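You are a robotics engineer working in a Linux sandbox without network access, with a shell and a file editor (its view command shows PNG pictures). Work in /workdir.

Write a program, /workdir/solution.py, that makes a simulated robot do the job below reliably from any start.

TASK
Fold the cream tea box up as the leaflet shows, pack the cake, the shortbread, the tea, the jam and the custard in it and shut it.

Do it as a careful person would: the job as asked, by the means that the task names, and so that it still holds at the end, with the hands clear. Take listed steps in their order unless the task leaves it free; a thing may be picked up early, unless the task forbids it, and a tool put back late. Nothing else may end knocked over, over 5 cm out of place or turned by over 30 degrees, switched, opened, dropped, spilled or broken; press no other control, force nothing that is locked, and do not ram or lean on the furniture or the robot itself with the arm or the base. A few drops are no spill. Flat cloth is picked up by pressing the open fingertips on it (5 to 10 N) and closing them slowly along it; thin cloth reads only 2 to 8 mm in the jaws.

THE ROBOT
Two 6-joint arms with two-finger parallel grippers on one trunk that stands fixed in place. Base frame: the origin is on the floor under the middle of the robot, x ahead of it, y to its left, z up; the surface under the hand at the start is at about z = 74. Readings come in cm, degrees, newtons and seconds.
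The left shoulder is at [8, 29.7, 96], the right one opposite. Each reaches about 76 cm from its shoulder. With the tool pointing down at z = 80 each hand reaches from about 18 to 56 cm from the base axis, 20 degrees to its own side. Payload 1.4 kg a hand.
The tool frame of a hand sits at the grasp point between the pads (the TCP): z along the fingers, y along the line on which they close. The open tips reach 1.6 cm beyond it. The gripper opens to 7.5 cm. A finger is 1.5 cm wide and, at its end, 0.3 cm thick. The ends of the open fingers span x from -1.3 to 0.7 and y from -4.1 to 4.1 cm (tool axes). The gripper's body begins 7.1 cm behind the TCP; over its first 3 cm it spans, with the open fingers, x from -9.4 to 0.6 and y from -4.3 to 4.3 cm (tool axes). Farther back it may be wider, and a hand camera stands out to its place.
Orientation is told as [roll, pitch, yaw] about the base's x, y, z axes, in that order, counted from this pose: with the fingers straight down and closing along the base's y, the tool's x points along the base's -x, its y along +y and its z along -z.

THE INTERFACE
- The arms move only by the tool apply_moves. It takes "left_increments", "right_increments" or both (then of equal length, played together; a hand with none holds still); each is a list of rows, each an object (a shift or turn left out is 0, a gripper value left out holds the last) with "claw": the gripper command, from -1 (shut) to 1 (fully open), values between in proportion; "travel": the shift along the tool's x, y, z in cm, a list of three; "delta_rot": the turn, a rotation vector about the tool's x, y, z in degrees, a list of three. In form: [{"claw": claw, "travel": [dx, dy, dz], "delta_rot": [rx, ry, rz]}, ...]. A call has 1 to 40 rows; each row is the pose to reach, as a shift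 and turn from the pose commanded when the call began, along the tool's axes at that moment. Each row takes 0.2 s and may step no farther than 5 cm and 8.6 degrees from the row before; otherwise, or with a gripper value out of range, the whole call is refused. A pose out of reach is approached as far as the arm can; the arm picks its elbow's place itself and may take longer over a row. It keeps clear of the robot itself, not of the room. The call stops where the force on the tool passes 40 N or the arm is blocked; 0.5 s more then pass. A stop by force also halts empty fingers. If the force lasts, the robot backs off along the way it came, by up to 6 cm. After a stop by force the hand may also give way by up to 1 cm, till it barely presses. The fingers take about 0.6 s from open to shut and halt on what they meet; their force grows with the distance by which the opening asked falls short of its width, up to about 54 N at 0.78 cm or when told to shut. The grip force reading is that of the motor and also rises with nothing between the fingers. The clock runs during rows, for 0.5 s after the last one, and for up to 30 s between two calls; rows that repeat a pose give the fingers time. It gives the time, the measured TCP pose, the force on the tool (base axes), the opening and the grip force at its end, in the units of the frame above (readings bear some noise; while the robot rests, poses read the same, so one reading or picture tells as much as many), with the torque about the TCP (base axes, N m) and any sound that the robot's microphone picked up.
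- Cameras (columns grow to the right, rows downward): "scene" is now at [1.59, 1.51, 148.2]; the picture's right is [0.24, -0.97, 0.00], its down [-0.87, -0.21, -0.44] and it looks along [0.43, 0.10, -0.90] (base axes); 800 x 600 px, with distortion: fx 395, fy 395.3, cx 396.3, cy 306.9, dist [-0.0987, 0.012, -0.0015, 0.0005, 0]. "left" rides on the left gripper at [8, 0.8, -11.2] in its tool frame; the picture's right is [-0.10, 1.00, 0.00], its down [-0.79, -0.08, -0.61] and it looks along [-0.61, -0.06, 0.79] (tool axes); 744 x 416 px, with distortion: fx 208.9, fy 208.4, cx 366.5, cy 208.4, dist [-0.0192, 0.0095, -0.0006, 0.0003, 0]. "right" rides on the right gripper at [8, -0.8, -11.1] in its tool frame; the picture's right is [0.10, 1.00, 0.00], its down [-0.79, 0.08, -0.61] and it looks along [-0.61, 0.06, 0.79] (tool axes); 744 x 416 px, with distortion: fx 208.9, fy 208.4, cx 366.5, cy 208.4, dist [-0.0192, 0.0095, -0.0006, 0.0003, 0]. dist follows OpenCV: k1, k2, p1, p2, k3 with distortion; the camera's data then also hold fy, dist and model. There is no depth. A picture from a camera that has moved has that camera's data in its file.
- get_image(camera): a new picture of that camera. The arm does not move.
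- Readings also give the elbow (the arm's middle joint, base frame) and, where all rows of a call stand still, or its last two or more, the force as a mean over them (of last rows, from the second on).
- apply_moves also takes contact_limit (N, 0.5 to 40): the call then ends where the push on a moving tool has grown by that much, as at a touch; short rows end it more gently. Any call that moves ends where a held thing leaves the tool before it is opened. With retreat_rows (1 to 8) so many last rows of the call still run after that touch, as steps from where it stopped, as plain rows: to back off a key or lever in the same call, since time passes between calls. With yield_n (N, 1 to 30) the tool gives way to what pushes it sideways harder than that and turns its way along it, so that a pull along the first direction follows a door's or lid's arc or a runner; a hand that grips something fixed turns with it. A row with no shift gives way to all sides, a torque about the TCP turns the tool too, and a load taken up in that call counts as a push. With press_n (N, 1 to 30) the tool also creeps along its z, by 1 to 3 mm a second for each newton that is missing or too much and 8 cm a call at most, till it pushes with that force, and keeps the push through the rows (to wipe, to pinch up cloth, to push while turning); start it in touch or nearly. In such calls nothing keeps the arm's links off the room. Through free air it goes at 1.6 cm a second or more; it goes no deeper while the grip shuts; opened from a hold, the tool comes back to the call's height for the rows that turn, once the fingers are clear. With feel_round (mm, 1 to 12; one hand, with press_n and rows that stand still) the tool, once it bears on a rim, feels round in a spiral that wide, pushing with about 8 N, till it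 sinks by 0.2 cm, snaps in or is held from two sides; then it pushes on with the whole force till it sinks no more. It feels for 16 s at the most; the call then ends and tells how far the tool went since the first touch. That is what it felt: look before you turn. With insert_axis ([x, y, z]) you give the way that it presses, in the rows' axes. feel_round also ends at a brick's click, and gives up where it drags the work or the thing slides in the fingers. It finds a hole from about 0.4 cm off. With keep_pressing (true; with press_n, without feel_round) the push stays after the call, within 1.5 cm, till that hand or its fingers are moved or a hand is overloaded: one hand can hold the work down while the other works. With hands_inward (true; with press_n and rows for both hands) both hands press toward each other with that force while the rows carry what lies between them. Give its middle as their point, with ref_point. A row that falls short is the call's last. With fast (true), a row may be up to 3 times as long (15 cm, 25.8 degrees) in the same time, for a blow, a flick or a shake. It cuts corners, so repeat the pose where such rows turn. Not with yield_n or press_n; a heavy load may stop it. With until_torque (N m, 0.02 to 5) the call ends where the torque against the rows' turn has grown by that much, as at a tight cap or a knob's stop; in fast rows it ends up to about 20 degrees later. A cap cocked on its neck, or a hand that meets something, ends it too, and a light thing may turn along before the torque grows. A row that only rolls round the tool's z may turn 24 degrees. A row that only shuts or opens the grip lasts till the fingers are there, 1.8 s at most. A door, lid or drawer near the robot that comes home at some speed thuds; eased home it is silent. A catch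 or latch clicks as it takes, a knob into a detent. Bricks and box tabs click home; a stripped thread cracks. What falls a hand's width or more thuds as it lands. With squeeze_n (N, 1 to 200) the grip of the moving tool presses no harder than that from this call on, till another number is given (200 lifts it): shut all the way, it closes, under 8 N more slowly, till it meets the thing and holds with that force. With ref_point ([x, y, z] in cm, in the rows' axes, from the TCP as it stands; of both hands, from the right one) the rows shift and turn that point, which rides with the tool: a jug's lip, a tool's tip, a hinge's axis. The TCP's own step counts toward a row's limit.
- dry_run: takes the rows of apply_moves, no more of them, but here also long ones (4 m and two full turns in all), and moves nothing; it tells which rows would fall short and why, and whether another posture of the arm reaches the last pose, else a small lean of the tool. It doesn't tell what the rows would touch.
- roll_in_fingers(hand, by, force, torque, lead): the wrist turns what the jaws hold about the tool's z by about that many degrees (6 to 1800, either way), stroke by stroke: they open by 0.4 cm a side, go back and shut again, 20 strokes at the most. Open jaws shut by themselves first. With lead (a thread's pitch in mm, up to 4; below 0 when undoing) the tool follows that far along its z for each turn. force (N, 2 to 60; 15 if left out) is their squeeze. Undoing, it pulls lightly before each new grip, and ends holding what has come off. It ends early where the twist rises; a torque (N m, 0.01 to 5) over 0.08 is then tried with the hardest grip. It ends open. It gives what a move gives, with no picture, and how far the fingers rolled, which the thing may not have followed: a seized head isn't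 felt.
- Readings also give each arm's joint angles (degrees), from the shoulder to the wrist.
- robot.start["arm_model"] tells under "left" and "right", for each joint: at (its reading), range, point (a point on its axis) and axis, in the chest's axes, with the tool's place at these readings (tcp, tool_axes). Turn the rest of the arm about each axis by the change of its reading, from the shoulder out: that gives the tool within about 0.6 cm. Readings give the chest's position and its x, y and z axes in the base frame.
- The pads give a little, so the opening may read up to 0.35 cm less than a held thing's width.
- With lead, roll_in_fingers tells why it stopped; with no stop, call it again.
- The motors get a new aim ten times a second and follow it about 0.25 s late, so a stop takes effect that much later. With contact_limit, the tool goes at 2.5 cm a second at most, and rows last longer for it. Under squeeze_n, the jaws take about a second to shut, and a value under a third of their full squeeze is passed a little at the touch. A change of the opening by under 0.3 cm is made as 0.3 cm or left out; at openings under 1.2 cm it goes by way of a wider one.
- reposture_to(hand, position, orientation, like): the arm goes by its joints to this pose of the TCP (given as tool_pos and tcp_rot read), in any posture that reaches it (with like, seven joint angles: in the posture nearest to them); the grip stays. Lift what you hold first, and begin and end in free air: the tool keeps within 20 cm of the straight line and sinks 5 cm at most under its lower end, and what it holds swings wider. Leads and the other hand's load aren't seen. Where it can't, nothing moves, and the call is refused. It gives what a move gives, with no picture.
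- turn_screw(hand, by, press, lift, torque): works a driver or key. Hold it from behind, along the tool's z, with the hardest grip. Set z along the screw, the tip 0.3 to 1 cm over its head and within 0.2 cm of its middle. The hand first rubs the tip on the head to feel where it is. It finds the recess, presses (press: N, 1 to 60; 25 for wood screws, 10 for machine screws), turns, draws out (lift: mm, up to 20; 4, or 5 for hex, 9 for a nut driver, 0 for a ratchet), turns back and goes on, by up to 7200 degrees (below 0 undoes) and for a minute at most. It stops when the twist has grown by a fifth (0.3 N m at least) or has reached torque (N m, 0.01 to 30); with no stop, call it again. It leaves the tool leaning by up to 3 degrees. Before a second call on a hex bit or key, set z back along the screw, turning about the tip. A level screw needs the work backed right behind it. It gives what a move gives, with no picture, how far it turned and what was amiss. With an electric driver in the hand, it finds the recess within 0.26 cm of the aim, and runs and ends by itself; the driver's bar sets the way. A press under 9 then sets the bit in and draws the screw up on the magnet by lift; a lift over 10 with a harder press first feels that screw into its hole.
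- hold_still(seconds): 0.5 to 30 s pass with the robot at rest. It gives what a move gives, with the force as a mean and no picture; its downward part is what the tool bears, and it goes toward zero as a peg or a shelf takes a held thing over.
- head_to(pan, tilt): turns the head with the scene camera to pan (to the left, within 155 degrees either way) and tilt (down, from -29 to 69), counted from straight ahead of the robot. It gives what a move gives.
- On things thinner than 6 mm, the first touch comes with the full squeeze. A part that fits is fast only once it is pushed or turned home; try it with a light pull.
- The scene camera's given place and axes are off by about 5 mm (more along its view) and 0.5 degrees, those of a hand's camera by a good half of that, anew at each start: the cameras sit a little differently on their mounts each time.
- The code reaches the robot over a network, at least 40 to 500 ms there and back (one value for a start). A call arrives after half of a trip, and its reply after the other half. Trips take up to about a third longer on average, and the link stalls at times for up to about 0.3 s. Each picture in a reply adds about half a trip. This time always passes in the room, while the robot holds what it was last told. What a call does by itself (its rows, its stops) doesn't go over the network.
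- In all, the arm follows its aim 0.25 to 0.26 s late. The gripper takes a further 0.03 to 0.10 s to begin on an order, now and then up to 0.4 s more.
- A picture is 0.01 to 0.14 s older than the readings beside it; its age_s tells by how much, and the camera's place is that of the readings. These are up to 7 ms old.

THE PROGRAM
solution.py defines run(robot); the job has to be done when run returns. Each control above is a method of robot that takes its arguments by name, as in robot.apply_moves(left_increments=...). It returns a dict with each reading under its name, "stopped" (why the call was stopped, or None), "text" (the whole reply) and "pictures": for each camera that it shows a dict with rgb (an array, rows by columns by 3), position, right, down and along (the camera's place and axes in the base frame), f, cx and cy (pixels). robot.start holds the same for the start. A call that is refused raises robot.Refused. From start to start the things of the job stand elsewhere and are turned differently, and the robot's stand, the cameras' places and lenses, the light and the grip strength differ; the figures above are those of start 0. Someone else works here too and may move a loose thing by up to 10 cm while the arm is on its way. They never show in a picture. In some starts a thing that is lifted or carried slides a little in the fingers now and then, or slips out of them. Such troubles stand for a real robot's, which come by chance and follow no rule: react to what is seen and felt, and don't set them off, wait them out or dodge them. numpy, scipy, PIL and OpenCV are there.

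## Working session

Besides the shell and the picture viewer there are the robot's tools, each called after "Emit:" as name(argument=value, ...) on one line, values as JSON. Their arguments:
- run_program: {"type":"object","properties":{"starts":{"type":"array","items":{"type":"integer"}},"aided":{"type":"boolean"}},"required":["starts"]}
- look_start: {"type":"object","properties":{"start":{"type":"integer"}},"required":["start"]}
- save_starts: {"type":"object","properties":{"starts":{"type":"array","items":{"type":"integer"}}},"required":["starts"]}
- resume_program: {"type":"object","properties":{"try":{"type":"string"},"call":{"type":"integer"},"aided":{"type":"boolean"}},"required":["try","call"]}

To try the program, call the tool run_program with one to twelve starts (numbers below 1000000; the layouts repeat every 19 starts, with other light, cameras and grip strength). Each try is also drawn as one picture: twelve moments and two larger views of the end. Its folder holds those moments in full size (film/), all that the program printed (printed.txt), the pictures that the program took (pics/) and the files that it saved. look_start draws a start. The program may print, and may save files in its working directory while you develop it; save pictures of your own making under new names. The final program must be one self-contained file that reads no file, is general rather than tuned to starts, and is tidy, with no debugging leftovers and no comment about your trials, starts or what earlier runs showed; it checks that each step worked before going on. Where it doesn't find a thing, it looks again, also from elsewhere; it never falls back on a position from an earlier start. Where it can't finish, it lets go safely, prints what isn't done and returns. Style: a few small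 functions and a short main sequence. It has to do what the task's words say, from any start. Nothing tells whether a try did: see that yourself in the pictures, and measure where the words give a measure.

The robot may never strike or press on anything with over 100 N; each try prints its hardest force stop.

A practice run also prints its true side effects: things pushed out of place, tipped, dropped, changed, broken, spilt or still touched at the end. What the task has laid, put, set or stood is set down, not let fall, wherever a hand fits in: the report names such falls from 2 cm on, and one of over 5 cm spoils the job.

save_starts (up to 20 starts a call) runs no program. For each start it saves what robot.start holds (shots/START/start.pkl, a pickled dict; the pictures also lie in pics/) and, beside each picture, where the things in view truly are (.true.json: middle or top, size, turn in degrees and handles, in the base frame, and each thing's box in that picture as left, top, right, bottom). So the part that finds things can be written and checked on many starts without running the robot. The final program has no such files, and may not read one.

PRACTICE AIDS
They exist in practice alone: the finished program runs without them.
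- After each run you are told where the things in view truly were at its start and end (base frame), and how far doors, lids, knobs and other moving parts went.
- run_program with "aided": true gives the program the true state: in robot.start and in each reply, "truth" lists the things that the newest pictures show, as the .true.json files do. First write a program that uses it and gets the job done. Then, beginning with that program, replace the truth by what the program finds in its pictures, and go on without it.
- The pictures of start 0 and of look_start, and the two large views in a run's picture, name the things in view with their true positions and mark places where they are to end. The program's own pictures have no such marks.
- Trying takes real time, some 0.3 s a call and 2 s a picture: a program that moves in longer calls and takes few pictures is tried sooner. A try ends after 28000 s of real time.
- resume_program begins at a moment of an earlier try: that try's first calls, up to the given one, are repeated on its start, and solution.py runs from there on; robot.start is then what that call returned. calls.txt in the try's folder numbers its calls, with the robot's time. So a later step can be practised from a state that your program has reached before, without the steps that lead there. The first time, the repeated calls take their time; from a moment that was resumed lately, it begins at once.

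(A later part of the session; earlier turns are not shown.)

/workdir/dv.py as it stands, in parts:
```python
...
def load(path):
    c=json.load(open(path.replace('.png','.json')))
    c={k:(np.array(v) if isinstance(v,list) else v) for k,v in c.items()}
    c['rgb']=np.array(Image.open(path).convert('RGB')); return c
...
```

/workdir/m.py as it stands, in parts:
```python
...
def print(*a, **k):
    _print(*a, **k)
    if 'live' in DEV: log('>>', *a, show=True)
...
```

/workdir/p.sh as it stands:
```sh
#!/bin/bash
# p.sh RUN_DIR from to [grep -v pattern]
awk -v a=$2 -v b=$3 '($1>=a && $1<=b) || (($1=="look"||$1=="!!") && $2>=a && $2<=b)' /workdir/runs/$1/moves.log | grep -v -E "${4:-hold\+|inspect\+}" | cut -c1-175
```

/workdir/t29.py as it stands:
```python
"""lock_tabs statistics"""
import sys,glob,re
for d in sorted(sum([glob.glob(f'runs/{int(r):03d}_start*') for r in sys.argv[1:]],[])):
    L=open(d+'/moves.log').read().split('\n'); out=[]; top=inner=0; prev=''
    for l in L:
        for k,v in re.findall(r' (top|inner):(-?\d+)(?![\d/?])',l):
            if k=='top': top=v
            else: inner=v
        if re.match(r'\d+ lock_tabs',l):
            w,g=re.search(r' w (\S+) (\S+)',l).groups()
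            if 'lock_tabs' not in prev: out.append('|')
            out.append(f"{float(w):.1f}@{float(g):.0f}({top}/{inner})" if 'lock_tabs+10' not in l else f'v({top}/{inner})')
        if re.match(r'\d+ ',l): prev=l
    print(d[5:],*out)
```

Emit:
run_program(starts=[19,23,18,11,39,40,41,43,45,46], aided=true)

```text
start 19: the program ran to its end; ended at 1403 s after 769 calls; force stops 0; side effects: none; picture: runs/079_start19/film.png
truly, at the start (base frame, cm): cream tea box middle [34.6, -9.9, 74.1], turned -153.0 degrees; cake middle [31.2, 29.9, 75.2], turned 89.0 degrees; cream tea box inside top [34.7, -10.1, 74.3], turned -153.0 degrees; shortbread middle [32.8, 17.8, 75.0], turned 20.0 degrees; tea middle [40.6, 28.5, 74.9], turned -159.0 degrees; jam middle [34.2, 39.2, 75.0], turned -42.0 degrees; custard middle [20.8, 15.1, 75.2], turned -172.0 degrees; cream tea box front wall middle [29.7, -0.3, 74.1], turned to -0.0 degrees (shut 90.0, open 0.0); cream tea box wall top middle [28.3, 2.4, 74.1], turned to -0.0 degrees (shut 90.0, open 0.0); cream tea box inner wall middle [27.0, 5.0, 74.1], turned to -0.0 degrees (shut 90.0, open 0.0); cream tea box right front ear middle [18.8, -6.0, 74.1], turned to -0.0 degrees (shut 90.0, open 0.0); cream tea box right side middle [23.7, -15.5, 74.1], turned to 0.0 degrees (shut 90.0, open 0.0); cream tea box left front ear middle [40.7, 5.2, 74.1], turned to -0.0 degrees (shut 90.0, open 0.0); cream tea box left side middle [45.6, -4.3, 74.1], turned to 0.0 degrees (shut 90.0, open 0.0); cream tea box back wall middle [39.6, -19.6, 74.1], turned to -0.0 degrees (shut 90.0, open 0.0); cream tea box right back ear middle [28.6, -25.1, 74.1], turned to 0.0 degrees (shut 90.0, open 0.0)
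truly, at the end (base frame, cm): cream tea box inside top [36.1, 0.6, 74.3], turned 177.0 degrees; cream tea box wall top middle [36.5, 8.7, 79.5], turned to 90.0 degrees (shut 90.0, open 0.0); cream tea box front wall middle [36.5, 9.0, 76.8], turned to 89.5 degrees (shut 90.0, open 0.0); cream tea box inner wall middle [36.5, 8.3, 76.8], turned to 89.2 degrees (shut 90.0, open 0.0)
truly, parts that move: cream tea box front wall turns from 90 (shut) to 0 (open) degrees: -0 at the start, -0.1 to 90.5 on the way, 89.5 at the end; cream tea box wall top turns from 90 (shut) to 0 (open) degrees: -0 at the start, -0 to 98 on the way, 90 at the end; cream tea box inner wall turns from 90 (shut) to 0 (open) degrees: -0 at the start, -0.3 to 105.5 on the way, 89.2 at the end; cream tea box right front ear turns from 90 (shut) to 0 (open) degrees: -0 at the start, -41.9 to 146.5 on the way, 89.6 at the end; cream tea box right side turns from 90 (shut) to 0 (open) degrees: 0 at the start, 0 to 151.6 on the way, 89.7 at the end; cream tea box left front ear turns from 90 (shut) to 0 (open) degrees: -0 at the start, -75.5 to 157.9 on the way, 89.6 at the end; cream tea box left side turns from 90 (shut) to 0 (open) degrees: 0 at the start, 0 to 161.5 on the way, 91.4 at the end; cream tea box back wall turns from 90 (shut) to 0 (open) degrees: -0 at the start, -1.5 to 90.7 on the way, 87.8 at the end
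Stopped while trying to pack the jam: the jam is not where it was seen
The box is folded, packed and shut.

start 23: the program ran to its end; ended at 1744 s after 833 calls; force stops 0; side effects: none; picture: runs/079_start23/film.png
truly, at the start (base frame, cm): cream tea box middle [32.5, -9.1, 74.1], turned 147.0 degrees; cake middle [25.2, 30.5, 75.2], turned -166.0 degrees; cream tea box inside top [32.4, -9.2, 74.3], turned 147.0 degrees; shortbread middle [46.8, 20.2, 75.0], turned 110.0 degrees; tea middle [25.9, 16.0, 74.9], turned 123.0 degrees; jam middle [38.4, 17.5, 75.0], turned 0.0 degrees; custard middle [43.0, 36.0, 75.2], turned 102.0 degrees; cream tea box right side middle [22.2, -2.3, 74.1], turned to 0.0 degrees (shut 90.0, open 0.0); cream tea box right front ear middle [28.1, 6.7, 74.1], turned to -0.0 degrees (shut 90.0, open 0.0); cream tea box front wall middle [38.4, 0.0, 74.1], turned to -0.0 degrees (shut 90.0, open 0.0); cream tea box wall top middle [40.1, 2.5, 74.1], turned to -0.0 degrees (shut 90.0, open 0.0); cream tea box right back ear middle [16.3, -11.4, 74.1], turned to 0.0 degrees (shut 90.0, open 0.0); cream tea box inner wall middle [41.7, 5.0, 74.1], turned to -0.0 degrees (shut 90.0, open 0.0); cream tea box back wall middle [26.6, -18.1, 74.1], turned to -0.0 degrees (shut 90.0, open 0.0); cream tea box left side middle [42.8, -15.8, 74.1], turned to 0.0 degrees (shut 90.0, open 0.0); cream tea box left front ear middle [48.7, -6.8, 74.1], turned to -0.0 degrees (shut 90.0, open 0.0)
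truly, at the end (base frame, cm): cream tea box middle [35.3, 1.1, 74.1], turned 177.0 degrees; cream tea box wall top middle [35.8, 8.9, 79.5], turned to 89.4 degrees (shut 90.0, open 0.0); cream tea box right front ear middle [29.0, 9.3, 76.8], turned to 89.6 degrees (shut 90.0, open 0.0); cream tea box front wall middle [35.8, 9.3, 76.8], turned to 89.5 degrees (shut 90.0, open 0.0); cream tea box lid flap middle [35.7, 8.1, 77.6], turned to 88.6 degrees (shut 90.0, open 0.0); cream tea box inner wall middle [35.8, 8.6, 76.8], turned to 89.9 degrees (shut 90.0, open 0.0)
truly, parts that move: cream tea box right side turns from 90 (shut) to 0 (open) degrees: 0 at the start, 0 to 150 on the way, 89.2 at the end; cream tea box right front ear turns from 90 (shut) to 0 (open) degrees: -0 at the start, -35.8 to 151.8 on the way, 89.6 at the end; cream tea box front wall turns from 90 (shut) to 0 (open) degrees: -0 at the start, -0 to 90.5 on the way, 89.5 at the end; cream tea box wall top turns from 90 (shut) to 0 (open) degrees: -0 at the start, -0.6 to 97.7 on the way, 89.4 at the end; cream tea box right back ear turns from 90 (shut) to 0 (open) degrees: 0 at the start, -36.2 to 166.3 on the way, 89.5 at the end; cream tea box inner wall turns from 90 (shut) to 0 (open) degrees: -0 at the start, -0.2 to 104 on the way, 89.9 at the end; cream tea box back wall turns from 90 (shut) to 0 (open) degrees: -0 at the start, -1.4 to 90.7 on the way, 87.5 at the end; cream tea box left side turns from 90 (shut) to 0 (open) degrees: 0 at the start, 0 to 159.4 on the way, 91.3 at the end
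The box is folded, packed and shut.

start 18: the program ran to its end; ended at 1679 s after 928 calls; force stops 0; side effects: none; picture: runs/079_start18/film.png
truly, at the start (base frame, cm): cream tea box middle [45.8, -19.4, 74.1], turned -174.0 degrees; cake middle [56.4, 14.0, 75.2], turned 160.0 degrees; cream tea box inside top [45.8, -19.5, 74.3], turned -174.0 degrees; shortbread middle [34.6, 22.5, 75.0], turned 28.0 degrees; tea middle [47.9, 10.2, 74.9], turned -163.0 degrees; jam middle [47.2, 28.4, 75.0], turned 112.0 degrees; custard middle [35.6, 12.3, 75.2], turned -70.0 degrees; cream tea box right front ear middle [32.5, -9.9, 74.1], turned to -0.0 degrees (shut 90.0, open 0.0); cream tea box inner wall middle [44.1, -2.7, 74.1], turned to -0.0 degrees (shut 90.0, open 0.0); cream tea box wall top middle [44.4, -5.6, 74.1], turned to -0.0 degrees (shut 90.0, open 0.0); cream tea box right side middle [33.6, -20.6, 74.1], turned to 0.0 degrees (shut 90.0, open 0.0); cream tea box front wall middle [44.7, -8.6, 74.1], turned to -0.0 degrees (shut 90.0, open 0.0); cream tea box right back ear middle [34.7, -31.3, 74.1], turned to 0.0 degrees (shut 90.0, open 0.0); cream tea box left front ear middle [56.9, -7.4, 74.1], turned to -0.0 degrees (shut 90.0, open 0.0); cream tea box back wall middle [46.9, -30.1, 74.1], turned to -0.0 degrees (shut 90.0, open 0.0); cream tea box left side middle [58.1, -18.1, 74.1], turned to 0.0 degrees (shut 90.0, open 0.0)
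truly, at the end (base frame, cm): cream tea box middle [36.1, 1.6, 74.1], turned 180.0 degrees; cream tea box wall top middle [36.1, 9.4, 79.5], turned to 89.5 degrees (shut 90.0, open 0.0); cream tea box front wall middle [36.1, 9.8, 76.8], turned to 89.5 degrees (shut 90.0, open 0.0); cream tea box inner wall middle [36.1, 9.0, 76.8], turned to 89.7 degrees (shut 90.0, open 0.0)
truly, parts that move: cream tea box right front ear turns from 90 (shut) to 0 (open) degrees: -0 at the start, -28 to 151.4 on the way, 89.6 at the end; cream tea box inner wall turns from 90 (shut) to 0 (open) degrees: -0 at the start, -0.4 to 106.9 on the way, 89.7 at the end; cream tea box wall top turns from 90 (shut) to 0 (open) degrees: -0 at the start, -0 to 97.9 on the way, 89.5 at the end; cream tea box right side turns from 90 (shut) to 0 (open) degrees: 0 at the start, 0 to 148.2 on the way, 89.4 at the end; cream tea box front wall turns from 90 (shut) to 0 (open) degrees: -0 at the start, -0.1 to 90.6 on the way, 89.5 at the end; cream tea box right back ear turns from 90 (shut) to 0 (open) degrees: 0 at the start, -28.4 to 164.3 on the way, 89.5 at the end; cream tea box left front ear turns from 90 (shut) to 0 (open) degrees: -0 at the start, -56.5 to 162 on the way, 89.6 at the end; cream tea box back wall turns from 90 (shut) to 0 (open) degrees: -0 at the start, -1.4 to 90.7 on the way, 87.7 at the end
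The box is folded, packed and shut.

start 11: the program ran to its end; ended at 1469 s after 861 calls; force stops 0; side effects: none; picture: runs/079_start11/film.png
truly, at the start (base frame, cm): cream tea box middle [40.7, -27.3, 74.1], turned 164.0 degrees; cake middle [35.2, 6.7, 75.2], turned 151.0 degrees; cream tea box inside top [40.6, -27.4, 74.3], turned 164.0 degrees; shortbread middle [56.6, 3.1, 75.0], turned 117.0 degrees; tea middle [30.9, -2.9, 74.9], turned -91.0 degrees; jam middle [40.1, 17.2, 75.0], turned 150.0 degrees; custard middle [49.4, 2.5, 75.2], turned 7.0 degrees; cream tea box right side middle [28.8, -23.9, 74.1], turned to 0.0 degrees (shut 90.0, open 0.0); cream tea box right front ear middle [31.8, -13.6, 74.1], turned to -0.0 degrees (shut 90.0, open 0.0); cream tea box right back ear middle [25.9, -34.2, 74.1], turned to 0.0 degrees (shut 90.0, open 0.0); cream tea box front wall middle [43.7, -16.9, 74.1], turned to -0.0 degrees (shut 90.0, open 0.0); cream tea box back wall middle [37.7, -37.7, 74.1], turned to -0.0 degrees (shut 90.0, open 0.0); cream tea box wall top middle [44.5, -14.0, 74.1], turned to -0.0 degrees (shut 90.0, open 0.0); cream tea box inner wall middle [45.3, -11.2, 74.1], turned to -0.0 degrees (shut 90.0, open 0.0); cream tea box right lid wing middle [24.0, -44.8, 74.1], turned to 0.0 degrees (shut 90.0, open 0.0); cream tea box left side middle [52.5, -30.7, 74.1], turned to 0.0 degrees (shut 90.0, open 0.0)
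truly, at the end (base frame, cm): cream tea box middle [36.7, 1.1, 74.1], turned 179.0 degrees; cream tea box right front ear middle [30.2, 9.1, 76.8], turned to 89.6 degrees (shut 90.0, open 0.0); cream tea box wall top middle [36.9, 8.9, 79.5], turned to 88.5 degrees (shut 90.0, open 0.0); cream tea box front wall middle [36.9, 9.3, 76.8], turned to 89.5 degrees (shut 90.0, open 0.0)
truly, parts that move: cream tea box right side turns from 90 (shut) to 0 (open) degrees: 0 at the start, 0 to 148.9 on the way, 89.3 at the end; cream tea box right front ear turns from 90 (shut) to 0 (open) degrees: -0 at the start, -31 to 155 on the way, 89.6 at the end; cream tea box right back ear turns from 90 (shut) to 0 (open) degrees: 0 at the start, -31.4 to 165.2 on the way, 89.5 at the end; cream tea box front wall turns from 90 (shut) to 0 (open) degrees: -0 at the start, -0 to 90.5 on the way, 89.5 at the end; cream tea box back wall turns from 90 (shut) to 0 (open) degrees: -0 at the start, -1.7 to 90.7 on the way, 87.6 at the end; cream tea box wall top turns from 90 (shut) to 0 (open) degrees: -0 at the start, -1.7 to 97.6 on the way, 88.5 at the end; cream tea box inner wall turns from 90 (shut) to 0 (open) degrees: -0 at the start, -0.1 to 109.6 on the way, 90.7 at the end; cream tea box right lid wing turns from 90 (shut) to 0 (open) degrees: 0 at the start, 0 to 163.9 on the way, 97.4 at the end
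The box is folded, packed and shut.

start 39: the program ran to its end; ended at 1534 s after 827 calls; force stops 0; side effects: none; picture: runs/079_start39/film.png
truly, at the start (base frame, cm): cream tea box middle [33.1, -22.9, 74.1], turned 177.0 degrees; cake middle [52.2, -2.5, 75.2], turned -24.0 degrees; cream tea box inside top [33.1, -23.1, 74.3], turned 177.0 degrees; shortbread middle [36.6, 24.0, 75.0], turned -44.0 degrees; tea middle [21.9, 7.5, 74.9], turned -141.0 degrees; jam middle [31.8, 7.8, 75.0], turned -10.0 degrees; custard middle [41.8, 1.2, 75.2], turned -22.0 degrees; cream tea box front wall middle [33.6, -12.1, 74.1], turned to -0.0 degrees (shut 90.0, open 0.0); cream tea box wall top middle [33.8, -9.1, 74.1], turned to -0.0 degrees (shut 90.0, open 0.0); cream tea box left side middle [45.4, -23.5, 74.1], turned to 0.0 degrees (shut 90.0, open 0.0); cream tea box inner wall middle [33.9, -6.2, 74.1], turned to -0.0 degrees (shut 90.0, open 0.0); cream tea box left front ear middle [45.9, -12.8, 74.1], turned to -0.0 degrees (shut 90.0, open 0.0); cream tea box right side middle [20.8, -22.3, 74.1], turned to 0.0 degrees (shut 90.0, open 0.0); cream tea box right front ear middle [21.3, -11.6, 74.1], turned to -0.0 degrees (shut 90.0, open 0.0); cream tea box back wall middle [32.5, -33.7, 74.1], turned to -0.0 degrees (shut 90.0, open 0.0); cream tea box left back ear middle [44.8, -34.3, 74.1], turned to 0.0 degrees (shut 90.0, open 0.0)
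truly, at the end (base frame, cm): cream tea box inside top [36.0, 2.3, 74.3], turned 179.0 degrees; cream tea box wall top middle [36.2, 10.4, 79.5], turned to 89.1 degrees (shut 90.0, open 0.0); cream tea box front wall middle [36.2, 10.7, 76.8], turned to 89.5 degrees (shut 90.0, open 0.0); leaflet middle [63.2, -38.6, 87.3], turned -88.0 degrees; cream tea box inner wall middle [36.2, 10.0, 76.9], turned to 90.1 degrees (shut 90.0, open 0.0); cream tea box lid flap middle [36.2, 9.5, 76.7], turned to 85.7 degrees (shut 90.0, open 0.0)
truly, parts that move: cream tea box front wall turns from 90 (shut) to 0 (open) degrees: -0 at the start, -0.1 to 90.5 on the way, 89.5 at the end; cream tea box wall top turns from 90 (shut) to 0 (open) degrees: -0 at the start, -0 to 97.7 on the way, 89.1 at the end; cream tea box left side turns from 90 (shut) to 0 (open) degrees: 0 at the start, 0 to 148.1 on the way, 89.7 at the end; cream tea box inner wall turns from 90 (shut) to 0 (open) degrees: -0 at the start, -0.1 to 110.3 on the way, 90.1 at the end; cream tea box left front ear turns from 90 (shut) to 0 (open) degrees: -0 at the start, -27.8 to 157.2 on the way, 89.6 at the end; cream tea box right side turns from 90 (shut) to 0 (open) degrees: 0 at the start, 0 to 151.3 on the way, 90.2 at the end; cream tea box right front ear turns from 90 (shut) to 0 (open) degrees: -0 at the start, -40.8 to 151.1 on the way, 89.6 at the end; cream tea box back wall turns from 90 (shut) to 0 (open) degrees: -0 at the start, -2 to 90.7 on the way, 87.8 at the end
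The box is folded, packed and shut.

start 40: the program ran to its end; ended at 1553 s after 887 calls; force stops 0; side effects: none; picture: runs/079_start40/film.png
truly, at the start (base frame, cm): cream tea box middle [42.8, -23.3, 74.1], turned 172.0 degrees; cake middle [35.3, 20.6, 75.2], turned 132.0 degrees; cream tea box inside top [42.8, -23.5, 74.3], turned 172.0 degrees; shortbread middle [26.8, 9.7, 75.0], turned 113.0 degrees; tea middle [55.1, 5.8, 74.9], turned 168.0 degrees; jam middle [44.3, 3.0, 75.0], turned -103.0 degrees; custard middle [27.2, -0.9, 75.2], turned -121.0 degrees; cream tea box right side middle [30.6, -21.7, 74.1], turned to 0.0 degrees (shut 90.0, open 0.0); cream tea box back wall middle [41.4, -34.0, 74.1], turned to -0.0 degrees (shut 90.0, open 0.0); cream tea box right back ear middle [29.2, -32.3, 74.1], turned to 0.0 degrees (shut 90.0, open 0.0); cream tea box front wall middle [44.3, -12.5, 74.1], turned to -0.0 degrees (shut 90.0, open 0.0); cream tea box right front ear middle [32.1, -11.0, 74.1], turned to -0.0 degrees (shut 90.0, open 0.0); cream tea box wall top middle [44.6, -9.6, 74.1], turned to -0.0 degrees (shut 90.0, open 0.0); cream tea box left side middle [55.0, -24.9, 74.1], turned to 0.0 degrees (shut 90.0, open 0.0); cream tea box left back ear middle [53.6, -35.6, 74.1], turned to 0.0 degrees (shut 90.0, open 0.0); cream tea box inner wall middle [45.0, -6.7, 74.1], turned to -0.0 degrees (shut 90.0, open 0.0)
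truly, at the end (base frame, cm): cream tea box middle [35.9, 0.6, 74.1], turned 176.0 degrees; cream tea box right front ear middle [29.7, 8.8, 76.8], turned to 89.6 degrees (shut 90.0, open 0.0); cream tea box wall top middle [36.4, 8.4, 79.5], turned to 89.8 degrees (shut 90.0, open 0.0); cream tea box front wall middle [36.4, 8.7, 76.8], turned to 89.5 degrees (shut 90.0, open 0.0); cream tea box inner wall middle [36.4, 8.0, 76.8], turned to 89.4 degrees (shut 90.0, open 0.0); cream tea box lid flap middle [36.4, 7.6, 77.4], turned to 87.9 degrees (shut 90.0, open 0.0)
truly, parts that move: cream tea box right side turns from 90 (shut) to 0 (open) degrees: 0 at the start, 0 to 148.5 on the way, 89.3 at the end; cream tea box back wall turns from 90 (shut) to 0 (open) degrees: -0 at the start, -1.4 to 90.7 on the way, 87.7 at the end; cream tea box right back ear turns from 90 (shut) to 0 (open) degrees: 0 at the start, -29.7 to 165.9 on the way, 90.3 at the end; cream tea box front wall turns from 90 (shut) to 0 (open) degrees: -0 at the start, -0.1 to 90.5 on the way, 89.5 at the end; cream tea box right front ear turns from 90 (shut) to 0 (open) degrees: -0 at the start, -29.2 to 153.2 on the way, 89.6 at the end; cream tea box wall top turns from 90 (shut) to 0 (open) degrees: -0 at the start, -1.2 to 97.7 on the way, 89.8 at the end; cream tea box left side turns from 90 (shut) to 0 (open) degrees: 0 at the start, 0 to 146 on the way, 89.3 at the end; cream tea box left back ear turns from 90 (shut) to 0 (open) degrees: 0 at the start, -23.2 to 164.6 on the way, 90.2 at the end
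The box is folded, packed and shut.

start 41: the program ran to its end; ended at 1526 s after 755 calls; force stops 0; side effects: none; picture: runs/079_start41/film.png
truly, at the start (base frame, cm): cream tea box middle [38.4, -22.6, 74.1], turned -161.0 degrees; cake middle [43.0, 5.7, 75.2], turned -70.0 degrees; cream tea box inside top [38.4, -22.8, 74.3], turned -161.0 degrees; shortbread middle [47.1, 22.6, 75.0], turned 122.0 degrees; tea middle [32.4, 3.3, 74.9], turned 110.0 degrees; jam middle [26.5, 11.3, 75.0], turned -34.0 degrees; custard middle [58.4, -11.4, 75.2], turned -180.0 degrees; cream tea box front wall middle [34.8, -12.4, 74.1], turned to -0.0 degrees (shut 90.0, open 0.0); cream tea box right side middle [26.8, -26.7, 74.1], turned to 0.0 degrees (shut 90.0, open 0.0); cream tea box wall top middle [33.8, -9.6, 74.1], turned to -0.0 degrees (shut 90.0, open 0.0); cream tea box right front ear middle [23.2, -16.6, 74.1], turned to -0.0 degrees (shut 90.0, open 0.0); cream tea box inner wall middle [32.8, -6.8, 74.1], turned to -0.0 degrees (shut 90.0, open 0.0); cream tea box back wall middle [42.0, -32.8, 74.1], turned to -0.0 degrees (shut 90.0, open 0.0); cream tea box left side middle [50.0, -18.5, 74.1], turned to 0.0 degrees (shut 90.0, open 0.0); cream tea box left front ear middle [46.4, -8.4, 74.1], turned to -0.0 degrees (shut 90.0, open 0.0); cream tea box right back ear middle [30.4, -36.9, 74.1], turned to 0.0 degrees (shut 90.0, open 0.0)
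truly, at the end (base frame, cm): cream tea box middle [36.6, 1.2, 74.1], turned 177.0 degrees; cream tea box wall top middle [37.0, 9.1, 79.5], turned to 89.5 degrees (shut 90.0, open 0.0); cream tea box front wall middle [37.0, 9.4, 76.8], turned to 89.5 degrees (shut 90.0, open 0.0); cream tea box lid flap middle [36.9, 8.2, 77.7], turned to 88.8 degrees (shut 90.0, open 0.0); cream tea box inner wall middle [37.0, 8.7, 76.8], turned to 89.7 degrees (shut 90.0, open 0.0)
truly, parts that move: cream tea box front wall turns from 90 (shut) to 0 (open) degrees: -0 at the start, -0.1 to 90.5 on the way, 89.5 at the end; cream tea box right side turns from 90 (shut) to 0 (open) degrees: 0 at the start, 0 to 149 on the way, 89.8 at the end; cream tea box wall top turns from 90 (shut) to 0 (open) degrees: -0 at the start, -0 to 98.1 on the way, 89.5 at the end; cream tea box right front ear turns from 90 (shut) to 0 (open) degrees: -0 at the start, -31.3 to 153.1 on the way, 89.6 at the end; cream tea box inner wall turns from 90 (shut) to 0 (open) degrees: -0 at the start, -0.3 to 109.5 on the way, 89.7 at the end; cream tea box back wall turns from 90 (shut) to 0 (open) degrees: -0 at the start, -1.8 to 90.7 on the way, 87.5 at the end; cream tea box left side turns from 90 (shut) to 0 (open) degrees: 0 at the start, 0 to 149.6 on the way, 90 at the end; cream tea box left front ear turns from 90 (shut) to 0 (open) degrees: -0 at the start, -34.2 to 158.3 on the way, 89.6 at the end
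The box is folded, packed and shut.

start 43: the program ran to its end; ended at 199 s after 124 calls; force stops 0; side effects: none; picture: runs/079_start43/film.png
truly, at the start (base frame, cm): cream tea box middle [45.4, -21.0, 74.1], turned 132.0 degrees; cake middle [54.9, 7.4, 75.2], turned -48.0 degrees; cream tea box inside top [45.3, -21.1, 74.3], turned 132.0 degrees; shortbread middle [32.3, 4.3, 75.0], turned 96.0 degrees; tea middle [39.9, 19.5, 74.9], turned 128.0 degrees; jam middle [49.0, 19.8, 75.0], turned -77.0 degrees; custard middle [70.2, 7.3, 75.2], turned 175.0 degrees; cream tea box right side middle [37.2, -11.9, 74.1], turned to 0.0 degrees (shut 90.0, open 0.0); cream tea box right back ear middle [29.2, -19.1, 74.1], turned to 0.0 degrees (shut 90.0, open 0.0); cream tea box right front ear middle [45.1, -4.7, 74.1], turned to -0.0 degrees (shut 90.0, open 0.0); cream tea box back wall middle [37.4, -28.3, 74.1], turned to -0.0 degrees (shut 90.0, open 0.0); cream tea box right lid wing middle [21.9, -27.1, 74.1], turned to 0.0 degrees (shut 90.0, open 0.0); cream tea box front wall middle [53.4, -13.8, 74.1], turned to -0.0 degrees (shut 90.0, open 0.0); cream tea box wall top middle [55.7, -11.8, 74.1], turned to -0.0 degrees (shut 90.0, open 0.0); cream tea box inner wall middle [57.8, -9.8, 74.1], turned to -0.0 degrees (shut 90.0, open 0.0); cream tea box lid middle [29.7, -35.2, 74.1], turned to -0.0 degrees (shut 90.0, open 0.0)
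truly, at the end (base frame, cm): cream tea box middle [45.4, -21.0, 74.1], turned 132.0 degrees; cake middle [37.7, 40.2, 75.2], turned 17.0 degrees; cream tea box inside top [45.3, -21.1, 74.3], turned 132.0 degrees; shortbread middle [31.2, 32.7, 75.0], turned -173.0 degrees; tea middle [35.8, 25.6, 74.9], turned 126.0 degrees; jam middle [40.7, 32.9, 75.0], turned -59.0 degrees; custard middle [71.9, 6.9, 75.2], turned 174.0 degrees; cream tea box right front ear middle [45.1, -4.7, 74.1], turned to -0.0 degrees (shut 90.0, open 0.0); cream tea box right side middle [37.2, -11.9, 74.1], turned to 0.0 degrees (shut 90.0, open 0.0); cream tea box wall top middle [55.7, -11.8, 74.1], turned to -0.0 degrees (shut 90.0, open 0.0); cream tea box front wall middle [53.4, -13.8, 74.1], turned to -0.0 degrees (shut 90.0, open 0.0); cream tea box inner wall middle [57.8, -9.8, 74.1], turned to -0.0 degrees (shut 90.0, open 0.0); cream tea box lid flap middle [22.4, -41.8, 74.1], turned to -0.0 degrees (shut 90.0, open 0.0); cream tea box lid middle [29.7, -35.2, 74.1], turned to -0.0 degrees (shut 90.0, open 0.0); cream tea box left lid wing middle [37.0, -43.8, 74.1], turned to 0.0 degrees (shut 90.0, open 0.0); cream tea box right back ear middle [29.2, -19.1, 74.1], turned to 0.0 degrees (shut 90.0, open 0.0)
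truly, parts that move: cream tea box right side turns from 90 (shut) to 0 (open) degrees: 0 at the start, 0 to 0 on the way, 0 at the end; cream tea box right back ear turns from 90 (shut) to 0 (open) degrees: 0 at the start, 0 to 0 on the way, 0 at the end; cream tea box right front ear turns from 90 (shut) to 0 (open) degrees: -0 at the start, -0 to -0 on the way, -0 at the end; cream tea box back wall turns from 90 (shut) to 0 (open) degrees: -0 at the start, -0 to -0 on the way, -0 at the end; cream tea box right lid wing turns from 90 (shut) to 0 (open) degrees: 0 at the start, 0 to 0 on the way, 0 at the end; cream tea box front wall turns from 90 (shut) to 0 (open) degrees: -0 at the start, -0 to -0 on the way, -0 at the end; cream tea box wall top turns from 90 (shut) to 0 (open) degrees: -0 at the start, -0 to -0 on the way, -0 at the end; cream tea box inner wall turns from 90 (shut) to 0 (open) degrees: -0 at the start, -0 to -0 on the way, -0 at the end
Stopped while trying to set the tea aside: the tea is not where it was seen
Stopped while trying to set the custard aside: the fingers are empty
Gave up: could not find the custard. Not done: get ready, fold tray, crease lid, pack, shut

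start 45: the program ran to its end; ended at 1455 s after 781 calls; force stops 0; side effects: none; picture: runs/079_start45/film.png
truly, at the start (base frame, cm): cream tea box middle [48.2, -12.0, 74.1], turned 176.0 degrees; cake middle [52.2, 27.4, 75.2], turned 39.0 degrees; cream tea box inside top [48.2, -12.2, 74.3], turned 176.0 degrees; shortbread middle [61.7, 10.5, 75.0], turned 109.0 degrees; tea middle [34.5, 14.9, 74.9], turned 125.0 degrees; jam middle [43.3, 13.2, 75.0], turned 170.0 degrees; custard middle [32.3, 23.3, 75.2], turned 76.0 degrees; cream tea box right side middle [35.9, -11.1, 74.1], turned to 0.0 degrees (shut 90.0, open 0.0); cream tea box right front ear middle [36.7, -0.4, 74.1], turned to -0.0 degrees (shut 90.0, open 0.0); cream tea box right back ear middle [35.1, -21.8, 74.1], turned to 0.0 degrees (shut 90.0, open 0.0); cream tea box front wall middle [49.0, -1.2, 74.1], turned to -0.0 degrees (shut 90.0, open 0.0); cream tea box wall top middle [49.2, 1.8, 74.1], turned to -0.0 degrees (shut 90.0, open 0.0); cream tea box back wall middle [47.4, -22.8, 74.1], turned to -0.0 degrees (shut 90.0, open 0.0); cream tea box right lid wing middle [35.4, -32.6, 74.1], turned to 0.0 degrees (shut 90.0, open 0.0); cream tea box inner wall middle [49.4, 4.7, 74.1], turned to -0.0 degrees (shut 90.0, open 0.0); cream tea box lid middle [46.6, -33.1, 74.1], turned to 0.0 degrees (shut 90.0, open 0.0)
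truly, at the end (base frame, cm): cream tea box middle [37.0, 1.4, 74.1], turned 179.0 degrees; cream tea box wall top middle [37.2, 9.2, 79.5], turned to 89.3 degrees (shut 90.0, open 0.0); cream tea box front wall middle [37.2, 9.5, 76.8], turned to 89.5 degrees (shut 90.0, open 0.0)
truly, parts that move: cream tea box right side turns from 90 (shut) to 0 (open) degrees: 0 at the start, 0 to 148.5 on the way, 89.4 at the end; cream tea box right front ear turns from 90 (shut) to 0 (open) degrees: -0 at the start, -29.3 to 154.1 on the way, 89.6 at the end; cream tea box right back ear turns from 90 (shut) to 0 (open) degrees: 0 at the start, -29.8 to 162 on the way, 90.2 at the end; cream tea box front wall turns from 90 (shut) to 0 (open) degrees: -0 at the start, -0.1 to 90.5 on the way, 89.5 at the end; cream tea box wall top turns from 90 (shut) to 0 (open) degrees: -0 at the start, -0 to 98.2 on the way, 89.3 at the end; cream tea box back wall turns from 90 (shut) to 0 (open) degrees: -0 at the start, -1.4 to 90.7 on the way, 87.7 at the end; cream tea box right lid wing turns from 90 (shut) to 0 (open) degrees: 0 at the start, 0 to 159.4 on the way, 94.9 at the end; cream tea box inner wall turns from 90 (shut) to 0 (open) degrees: -0 at the start, -0.2 to 107.5 on the way, 89.9 at the end
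The box is folded, packed and shut.

start 46: the program ran to its end; ended at 1478 s after 855 calls; force stops 0; side effects: none; picture: runs/079_start46/film.png
truly, at the start (base frame, cm): cream tea box middle [34.8, -15.5, 74.1], turned -175.0 degrees; cake middle [54.5, 5.1, 75.2], turned 113.0 degrees; cream tea box inside top [34.9, -15.7, 74.3], turned -175.0 degrees; shortbread middle [42.8, 29.9, 75.0], turned 24.0 degrees; tea middle [54.8, 31.1, 74.9], turned 157.0 degrees; jam middle [39.7, 21.8, 75.0], turned 95.0 degrees; custard middle [35.4, 13.8, 75.2], turned 66.0 degrees; cream tea box right front ear middle [21.6, -6.0, 74.1], turned to -0.0 degrees (shut 90.0, open 0.0); cream tea box front wall middle [33.8, -4.8, 74.1], turned to -0.0 degrees (shut 90.0, open 0.0); cream tea box wall top middle [33.6, -1.8, 74.1], turned to -0.0 degrees (shut 90.0, open 0.0); cream tea box inner wall middle [33.3, 1.1, 74.1], turned to -0.0 degrees (shut 90.0, open 0.0); cream tea box right side middle [22.6, -16.7, 74.1], turned to -0.0 degrees (shut 90.0, open 0.0); cream tea box left front ear middle [46.1, -3.7, 74.1], turned to -0.0 degrees (shut 90.0, open 0.0); cream tea box right back ear middle [23.6, -27.4, 74.1], turned to 0.0 degrees (shut 90.0, open 0.0); cream tea box left side middle [47.1, -14.4, 74.1], turned to 0.0 degrees (shut 90.0, open 0.0); cream tea box back wall middle [35.8, -26.3, 74.1], turned to -0.0 degrees (shut 90.0, open 0.0)
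truly, at the end (base frame, cm): cream tea box middle [37.2, 2.0, 74.1], turned -180.0 degrees; cream tea box wall top middle [37.2, 9.8, 79.5], turned to 89.8 degrees (shut 90.0, open 0.0); cream tea box front wall middle [37.2, 10.1, 76.8], turned to 89.5 degrees (shut 90.0, open 0.0); cream tea box lid flap middle [37.2, 9.0, 77.7], turned to 88.8 degrees (shut 90.0, open 0.0); cream tea box inner wall middle [37.2, 9.4, 76.8], turned to 89.4 degrees (shut 90.0, open 0.0)
truly, parts that move: cream tea box right front ear turns from 90 (shut) to 0 (open) degrees: -0 at the start, -28.7 to 152.1 on the way, 89.6 at the end; cream tea box front wall turns from 90 (shut) to 0 (open) degrees: -0 at the start, -0 to 90.5 on the way, 89.5 at the end; cream tea box wall top turns from 90 (shut) to 0 (open) degrees: -0 at the start, -0 to 98 on the way, 89.8 at the end; cream tea box inner wall turns from 90 (shut) to 0 (open) degrees: -0 at the start, -0.4 to 106.5 on the way, 89.4 at the end; cream tea box right side turns from 90 (shut) to 0 (open) degrees: -0 at the start, -0 to 148.4 on the way, 89.2 at the end; cream tea box left front ear turns from 90 (shut) to 0 (open) degrees: -0 at the start, -37.2 to 160.7 on the way, 89.6 at the end; cream tea box right back ear turns from 90 (shut) to 0 (open) degrees: 0 at the start, -29.1 to 163.9 on the way, 89.4 at the end; cream tea box left side turns from 90 (shut) to 0 (open) degrees: 0 at the start, 0 to 150.4 on the way, 90 at the end
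Stopped while trying to pack the custard: the custard is not where it was seen
The box is folded, packed and shut.
```

```bash
cd /workdir; python3 s.py 79 | grep -v -E "#6 slide|#32 raise|#26 slide|box is folded" | cut -c1-230; python3 t29.py 79 | cut -c1-260
```

```text
== 079_start11 end 861 t1469 real 1875 cpu 88 [36.7 1.1
 #16 fold the left side c227: inner:8/0 LS:17?/15 LFE:0/1 | LS:24?/18 LFE:0/1 LBE:0/-0 | LS:88?/91 LFE:-12/-15 LBE:-12/-12
 #24 lock the front wall c410: front:50/50 top:16/20 inner:16/13 | front:90/90 top:70/83 inner:108/55 | front:90/90 top:70/78 inner:108/101 | front:90/89 top:80/79 inner:100/101 | front:90/89 top:89/78 inner:91/101
 #31 fold the left wing c617: LW:14?/15 | LW:22?/16 | LW:93?/97
 #38 pack custard c795: [36.7 0.6 -1.] | [36.7 0.6 -1.]
 #40 shut the lid c825: back:88/87 lid:91/91 RBE:90/98
== 079_start18 end 928 t1679 real 2165 cpu 91 [36.1 1.6
 #14 lift_front_edge c157: top:2/3 | top:2/10 inner:9/-0
 #16 fold the left side c186: top:2/10 inner:9/0 LS:11?/10 | top:3/10 inner:9/0 LS:22?/18 | top:3/10 inner:9/0 LS:92?/95
 #18 fold the right side c255: top:3/10 inner:9/0 RS:6/7 | top:3/10 inner:9/0 RS:18/19 | top:3/10 inner:9/0 RS:88/86
 #24 lock the front wall c389: front:50/50 top:17/17 inner:15/10 | front:90/90 top:80/79 inner:99/101 | front:90/89 top:90/78 inner:90/101
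 #27 fold the flap c493: flap:0?/1 | flap:5?/8 | flap:7?/8 | flap:10?/12 | flap:19?/19 | flap:53?/56
 #29 fold the right wing c575: RW:3/4 | RW:9/11 | RW:15/15 | RW:96/93
 #31 fold the left wing c658: LW:1?/3 | LW:3?/5 | LW:7?/8 | LW:17?/16 | LW:21?/16 | LW:94?/97
 #38 pack custard c865: [36.1 1.2 0.] | [36.1 1.2 0.]
 #40 shut the lid c892: back:88/87 lid:93/93 RBE:90/97
== 079_start19 end 769 t1403 real 1770 cpu 79 [36.1 0.8
 #24 lock the front wall c337: front:50/52 top:24/20 inner:10/12 | front:90/89 top:80/85 inner:99/57 | front:90/89 top:90/79 inner:89/101
 #29 fold the right wing c444: RW:3/5 | RW:11/13 | RW:18/20 | RW:95/95
 #37 pack jam c649: [36. 0. -3.] | [36. 0. -3.]
     >> Stopped while trying to pack the jam: the jam is not where it was seen
 #38 pack custard c690: [36. 0. -3.] | [36. 0. -3.]
 #40 shut the lid c720: back:88/87 lid:90/90 RBE:89/97 | back:88/88 lid:95/95 RBE:90/97
== 079_start23 end 833 t1744 real 2123 cpu 85 [35.3 1.1
 #16 fold the left side c184: LS:16?/14 LFE:0/0 LBE:0/-2 | LS:26?/24 LFE:0/0 LBE:0/-2 | LS:94?/97 LFE:-34/-31 LBE:-35/-33
 #18 fold the right side c250: RS:14/14 RFE:1/1 RBE:0?/-1 | RS:17/18 RFE:1/1 RBE:0?/-1 | RS:90/89 RFE:-18/-18 RBE:-18?/-18
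 #24 lock the front wall c387: front:51/51 top:20/20 inner:13/13 | front:90/90 top:81/78 inner:98/101 | front:90/89 top:89/78 inner:90/101
 #27 fold the flap c477: flap:14?/14 | flap:19?/18 | flap:55?/58
 #31 fold the left wing c587: LW:13?/14 | LW:22?/25 | LW:100?/101
 #38 pack custard c765: [35.4 0.2 -3.] | [35.4 0.2 -3.]
 #40 shut the lid c797: back:88/87 lid:91/91 RBE:90/100
== 079_start39 end 827 t1534 real 1927 cpu 86 [36. 2.5 
 #14 lift_front_edge c186: top:0/2 | top:1/6 inner:7/-0
 #16 fold the left side c214: inner:7/0 LS:17?/15 LFE:0/0 | inner:7/0 LS:26?/30 LFE:0/0 | inner:7/0 LS:88?/91 LFE:-13/-15
 #18 fold the right side c282: inner:7/0 RS:13/14 RFE:1/1 | inner:7/0 RS:21/22 RFE:1/1 | inner:7/0 RS:90/89 RFE:-20/-18
 #24 lock the front wall c415: front:50/53 top:21/16 inner:12/8 | front:90/89 top:80/85 inner:99/57 | front:90/89 top:89/79 inner:90/101
 #29 fold the right wing c527: RW:12/14 | RW:16/19 | RW:97/95
 #38 pack custard c751: [35.9 1.2 -2.] | [35.9 1.2 -2.]
 #40 shut the lid c781: back:87/87 lid:89/90 LBE:89/97 | back:88/88 lid:94/94 RBE:90/98
== 079_start40 end 887 t1553 real 1996 cpu 90 [35.9 0.6
 #14 lift_front_edge c162: top:-1/2 | top:-1/3 | top:-1/7 inner:10/0
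 #16 fold the left side c204: top:0/7 inner:10/0 LS:3?/4 | top:0/7 inner:10/0 LS:3?/4 | top:0/8 inner:10/0 LS:4?/5 | top:0/8 inner:10/0 LS:4?/4 | top:0/8 inner:10/0 LS:16?/15 | top:0/8 inner:10/1 LS:87?/90
 #18 fold the right side c308: top:0/9 inner:10/1 RS:6/8 | top:0/9 inner:10/1 RS:16/17 | top:0/9 inner:10/1 RS:89/88
 #24 lock the front wall c441: front:50/51 top:18/21 inner:18/14 | front:90/89 top:80/85 inner:99/57 | front:90/89 top:90/84 inner:89/56
 #27 fold the flap c535: flap:12/14 | flap:16/17 | flap:53/57
 #29 fold the right wing c578: RW:8/9 | RW:17/18 | RW:95/92
 #31 fold the left wing c652: LW:3?/7 | LW:15?/15 | LW:98?/100
 #38 pack custard c823: [36. 0.2 -4.] | [36. 0.2 -4.]
 #40 shut the lid c851: back:88/87 lid:92/92 RBE:90/99
== 079_start41 end 755 t1526 real 1879 cpu 87 [36.6 1.2
 #16 fold the left side c181: LS:16?/15 LFE:0/0 LBE:0/-2 | LS:22?/18 LFE:0/0 LBE:0/-1 | LS:89?/92 LFE:-17/-15 LBE:-17/-16
 #24 lock the front wall c361: front:50/51 top:26/21 inner:8/14 | front:90/90 top:80/84 inner:99/56 | front:90/90 top:90/79 inner:90/101
 #38 pack custard c689: [36.6 0.6 -3.] | [36.6 0.6 -3.]
 #40 shut the lid c719: back:88/87 lid:91/91 RBE:90/97
== 079_start43 end 124 t199 real 202 cpu 21 [45.4 -21. 
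 #5 set the tea aside c25: 
     >> Stopped while trying to set the tea aside: the tea is not where it was seen
 #5 set the custard aside c98: 
     >> Stopped while trying to set the custard aside: the fingers are empty
     >> Gave up: could not find the custard. Not done: get ready, fold tray, crease lid, pack, shut
== 079_start45 end 781 t1455 real 1836 cpu 100 [37. 1.4
 #18 fold the right side c223: RS:7/10 RFE:1/1 RBE:0?/-1 | RS:21/23 RFE:1/1 RBE:0?/-1 | RS:89/89 RFE:-14/-13 RBE:-14?/-16
 #24 lock the front wall c350: front:50/51 top:24/20 inner:9/13 | front:90/89 top:81/75 inner:98/50 | front:90/89 top:81/79 inner:98/101 | front:90/89 top:89/79 inner:90/101
 #31 fold the left wing c547: LW:15?/15 | LW:21?/16 | LW:93?/96
 #38 pack custard c714: [36.8 0.8 -1.] | [36.8 0.8 -1.]
 #40 shut the lid c744: back:88/88 lid:92/92 LBE:90/97
== 079_start46 end 855 t1478 real 1887 cpu 80 [37.2 2. 
 #16 fold the left side c180: LS:4?/4 LFE:0/-0 LBE:0/-2 | LS:6?/6 LFE:0/0 LBE:0/-2 | LS:18?/15 LFE:0/0 LBE:0/-2 | LS:90?/92 LFE:-18/-15 LBE:-18/-17
 #18 fold the right side c252: RS:7/8 RFE:1/2 RBE:0?/-1 | RS:16/17 RFE:1/2 RBE:0?/-1 | RS:89/88 RFE:-13/-13 RBE:-14?/-15
 #24 lock the front wall c383: front:50/50 top:22/20 inner:10/13 | front:90/89 top:80/83 inner:99/56 | front:90/89 top:90/83 inner:89/56
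 #27 fold the flap c475: flap:5?/7 | flap:14?/15 | flap:54?/57
 #29 fold the right wing c518: RW:1/3 | RW:11/13 | RW:18/21 | RW:97/94
 #31 fold the left wing c600: LW:7?/8 | LW:19?/16 | LW:92/95
 #38 pack custard c776: [37.4 1.3 0.] | [37.4 1.3 0.] | [37.4 1.3 0.]
     >> Stopped while trying to pack the custard: the custard is not where it was seen
 #40 shut the lid c818: back:88/87 lid:91/91 LBE:90/98
079_start11 | 2.5@2(82/66) | 2.0@0(70/106) | 0.9@38(70/110) 0.9@38(70/110) 0.9@37(70/110) | 1.8@0(75/104) | 0.9@16(77/103) 0.9@16(80/101)
079_start18 | 2.4@1(80/77) | 1.8@0(76/103) | 0.9@21(80/100) 0.9@21(80/100)
079_start19 | 1.8@0(78/101)
079_start23 | 1.8@0(78/101)
079_start39 | 2.5@1(82/68) | 1.8@0(70/108) | 0.9@25(70/110) 0.9@25(74/106) 0.9@26(81/100)
079_start40 | 2.3@0(76/95) | 1.8@0(77/102) | 0.9@20(80/101)
079_start41 | 2.2@0(73/100) | 0.9@24(71/109) 0.9@24(73/107) 0.9@24(80/100)
079_start43
079_start45 | 2.4@2(77/84) | 1.8@0(76/102) | 0.9@10(81/99) | 0.9@16(81/99) 0.9@16(81/99) 0.9@16(81/99)
079_start46 | 2.4@2(76/82) | 1.8@0(78/101)
```

```bash
cd /workdir; ./p.sh 079_start43 95 125 "xxx" | cut -c1-170; python3 - <<'EOF'
import json
for n in range(19):
    t=json.load(open(f'/workdir/truth/{n}.json'))
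    t=t if isinstance(t,list) else t.get('things',t)
    try:
        far=[(x['name'][:4],[round(v) for v in x['centre'][:2]]) for x in t if x['name'] in('cake','shortbread','tea','jam','custard') and ((x['centre'][0]-8)**2+(x['centre'][1]-29.7)**2)**.5>54]
        print(n,far,end='; ')
    except Exception as e: print(n,e,type(t)); break
EOF
```

```text
95 put+24 l aim [-51.4 34.5 0.6] tips [-53.5 35.7 0.7] [-49.2 33.7 0.7] F [0. 3. -0.] w 4.8 0.0 |
96 put+25 l aim [-51.4 34.5 5.4] tips [-53.5 35.8 5.4] [-49.1 33.8 5.4] F [-0. 0. -2.] w 4.8 0.0 |
100 close_look+4 l aim [-4.5 37. 4.9] tips [-6.6 40.3 4.8] [-2.5 34.1 4.8] F [-9. -5. 2.] w 7.46 0.1 |
103 pick+7 l aim [-6. 36.8 4.6] tips [-8. 40.1 4.7] [-3.8 33.9 4.7] F [-0. -0. -3.] w 7.46 0.1 |
104 pick+8 l aim [-6. 36.8 2.6] tips [-7.8 40.1 4.4] [-3.6 33.9 4.4] F [1. 1. 2.] w 7.46 0.1 |
105 pick+8 l aim [-6. 36.8 1.1] tips [-8. 40.1 1.5] [-3.8 33.9 1.5] F [0. 0. 2.] w 7.46 0.0 |
106 pick+12 l aim [-6. 36.8 1.1] tips [-5.7 37. 1.5] F [2. 0. 2.] w 0.0 20.7 | cus [71.9 6.9 75.2] 
107 let_go+7 l aim [-6.9 36.4 12.] tips [-7.2 37.2 11.1] [-6.3 35.9 11.1] F [-1. 1. -3.] w 1.54 0.0 |
108 let_go+7 r aim [4.4 -35.1 24.2] tips [1.5 -32.6 24.2] [7.1 -37.7 24.3] F [1. -0. -0.] w 7.5 0.0 |
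123 let_go+7 l aim [-16.3 13.6 18.] tips [-16.7 17.6 18.2] [-15.3 10.2 18.3] F [-5. -1. -1.] w 7.48 0.1 |
124 let_go+7 r aim [4.4 -35.1 24.2] tips [1.5 -32.7 24.2] [7.1 -37.7 24.3] F [0. 0. 1.] w 7.5 0.0 |
0 string indices must be integers, not 'str' <class 'dict'>
```

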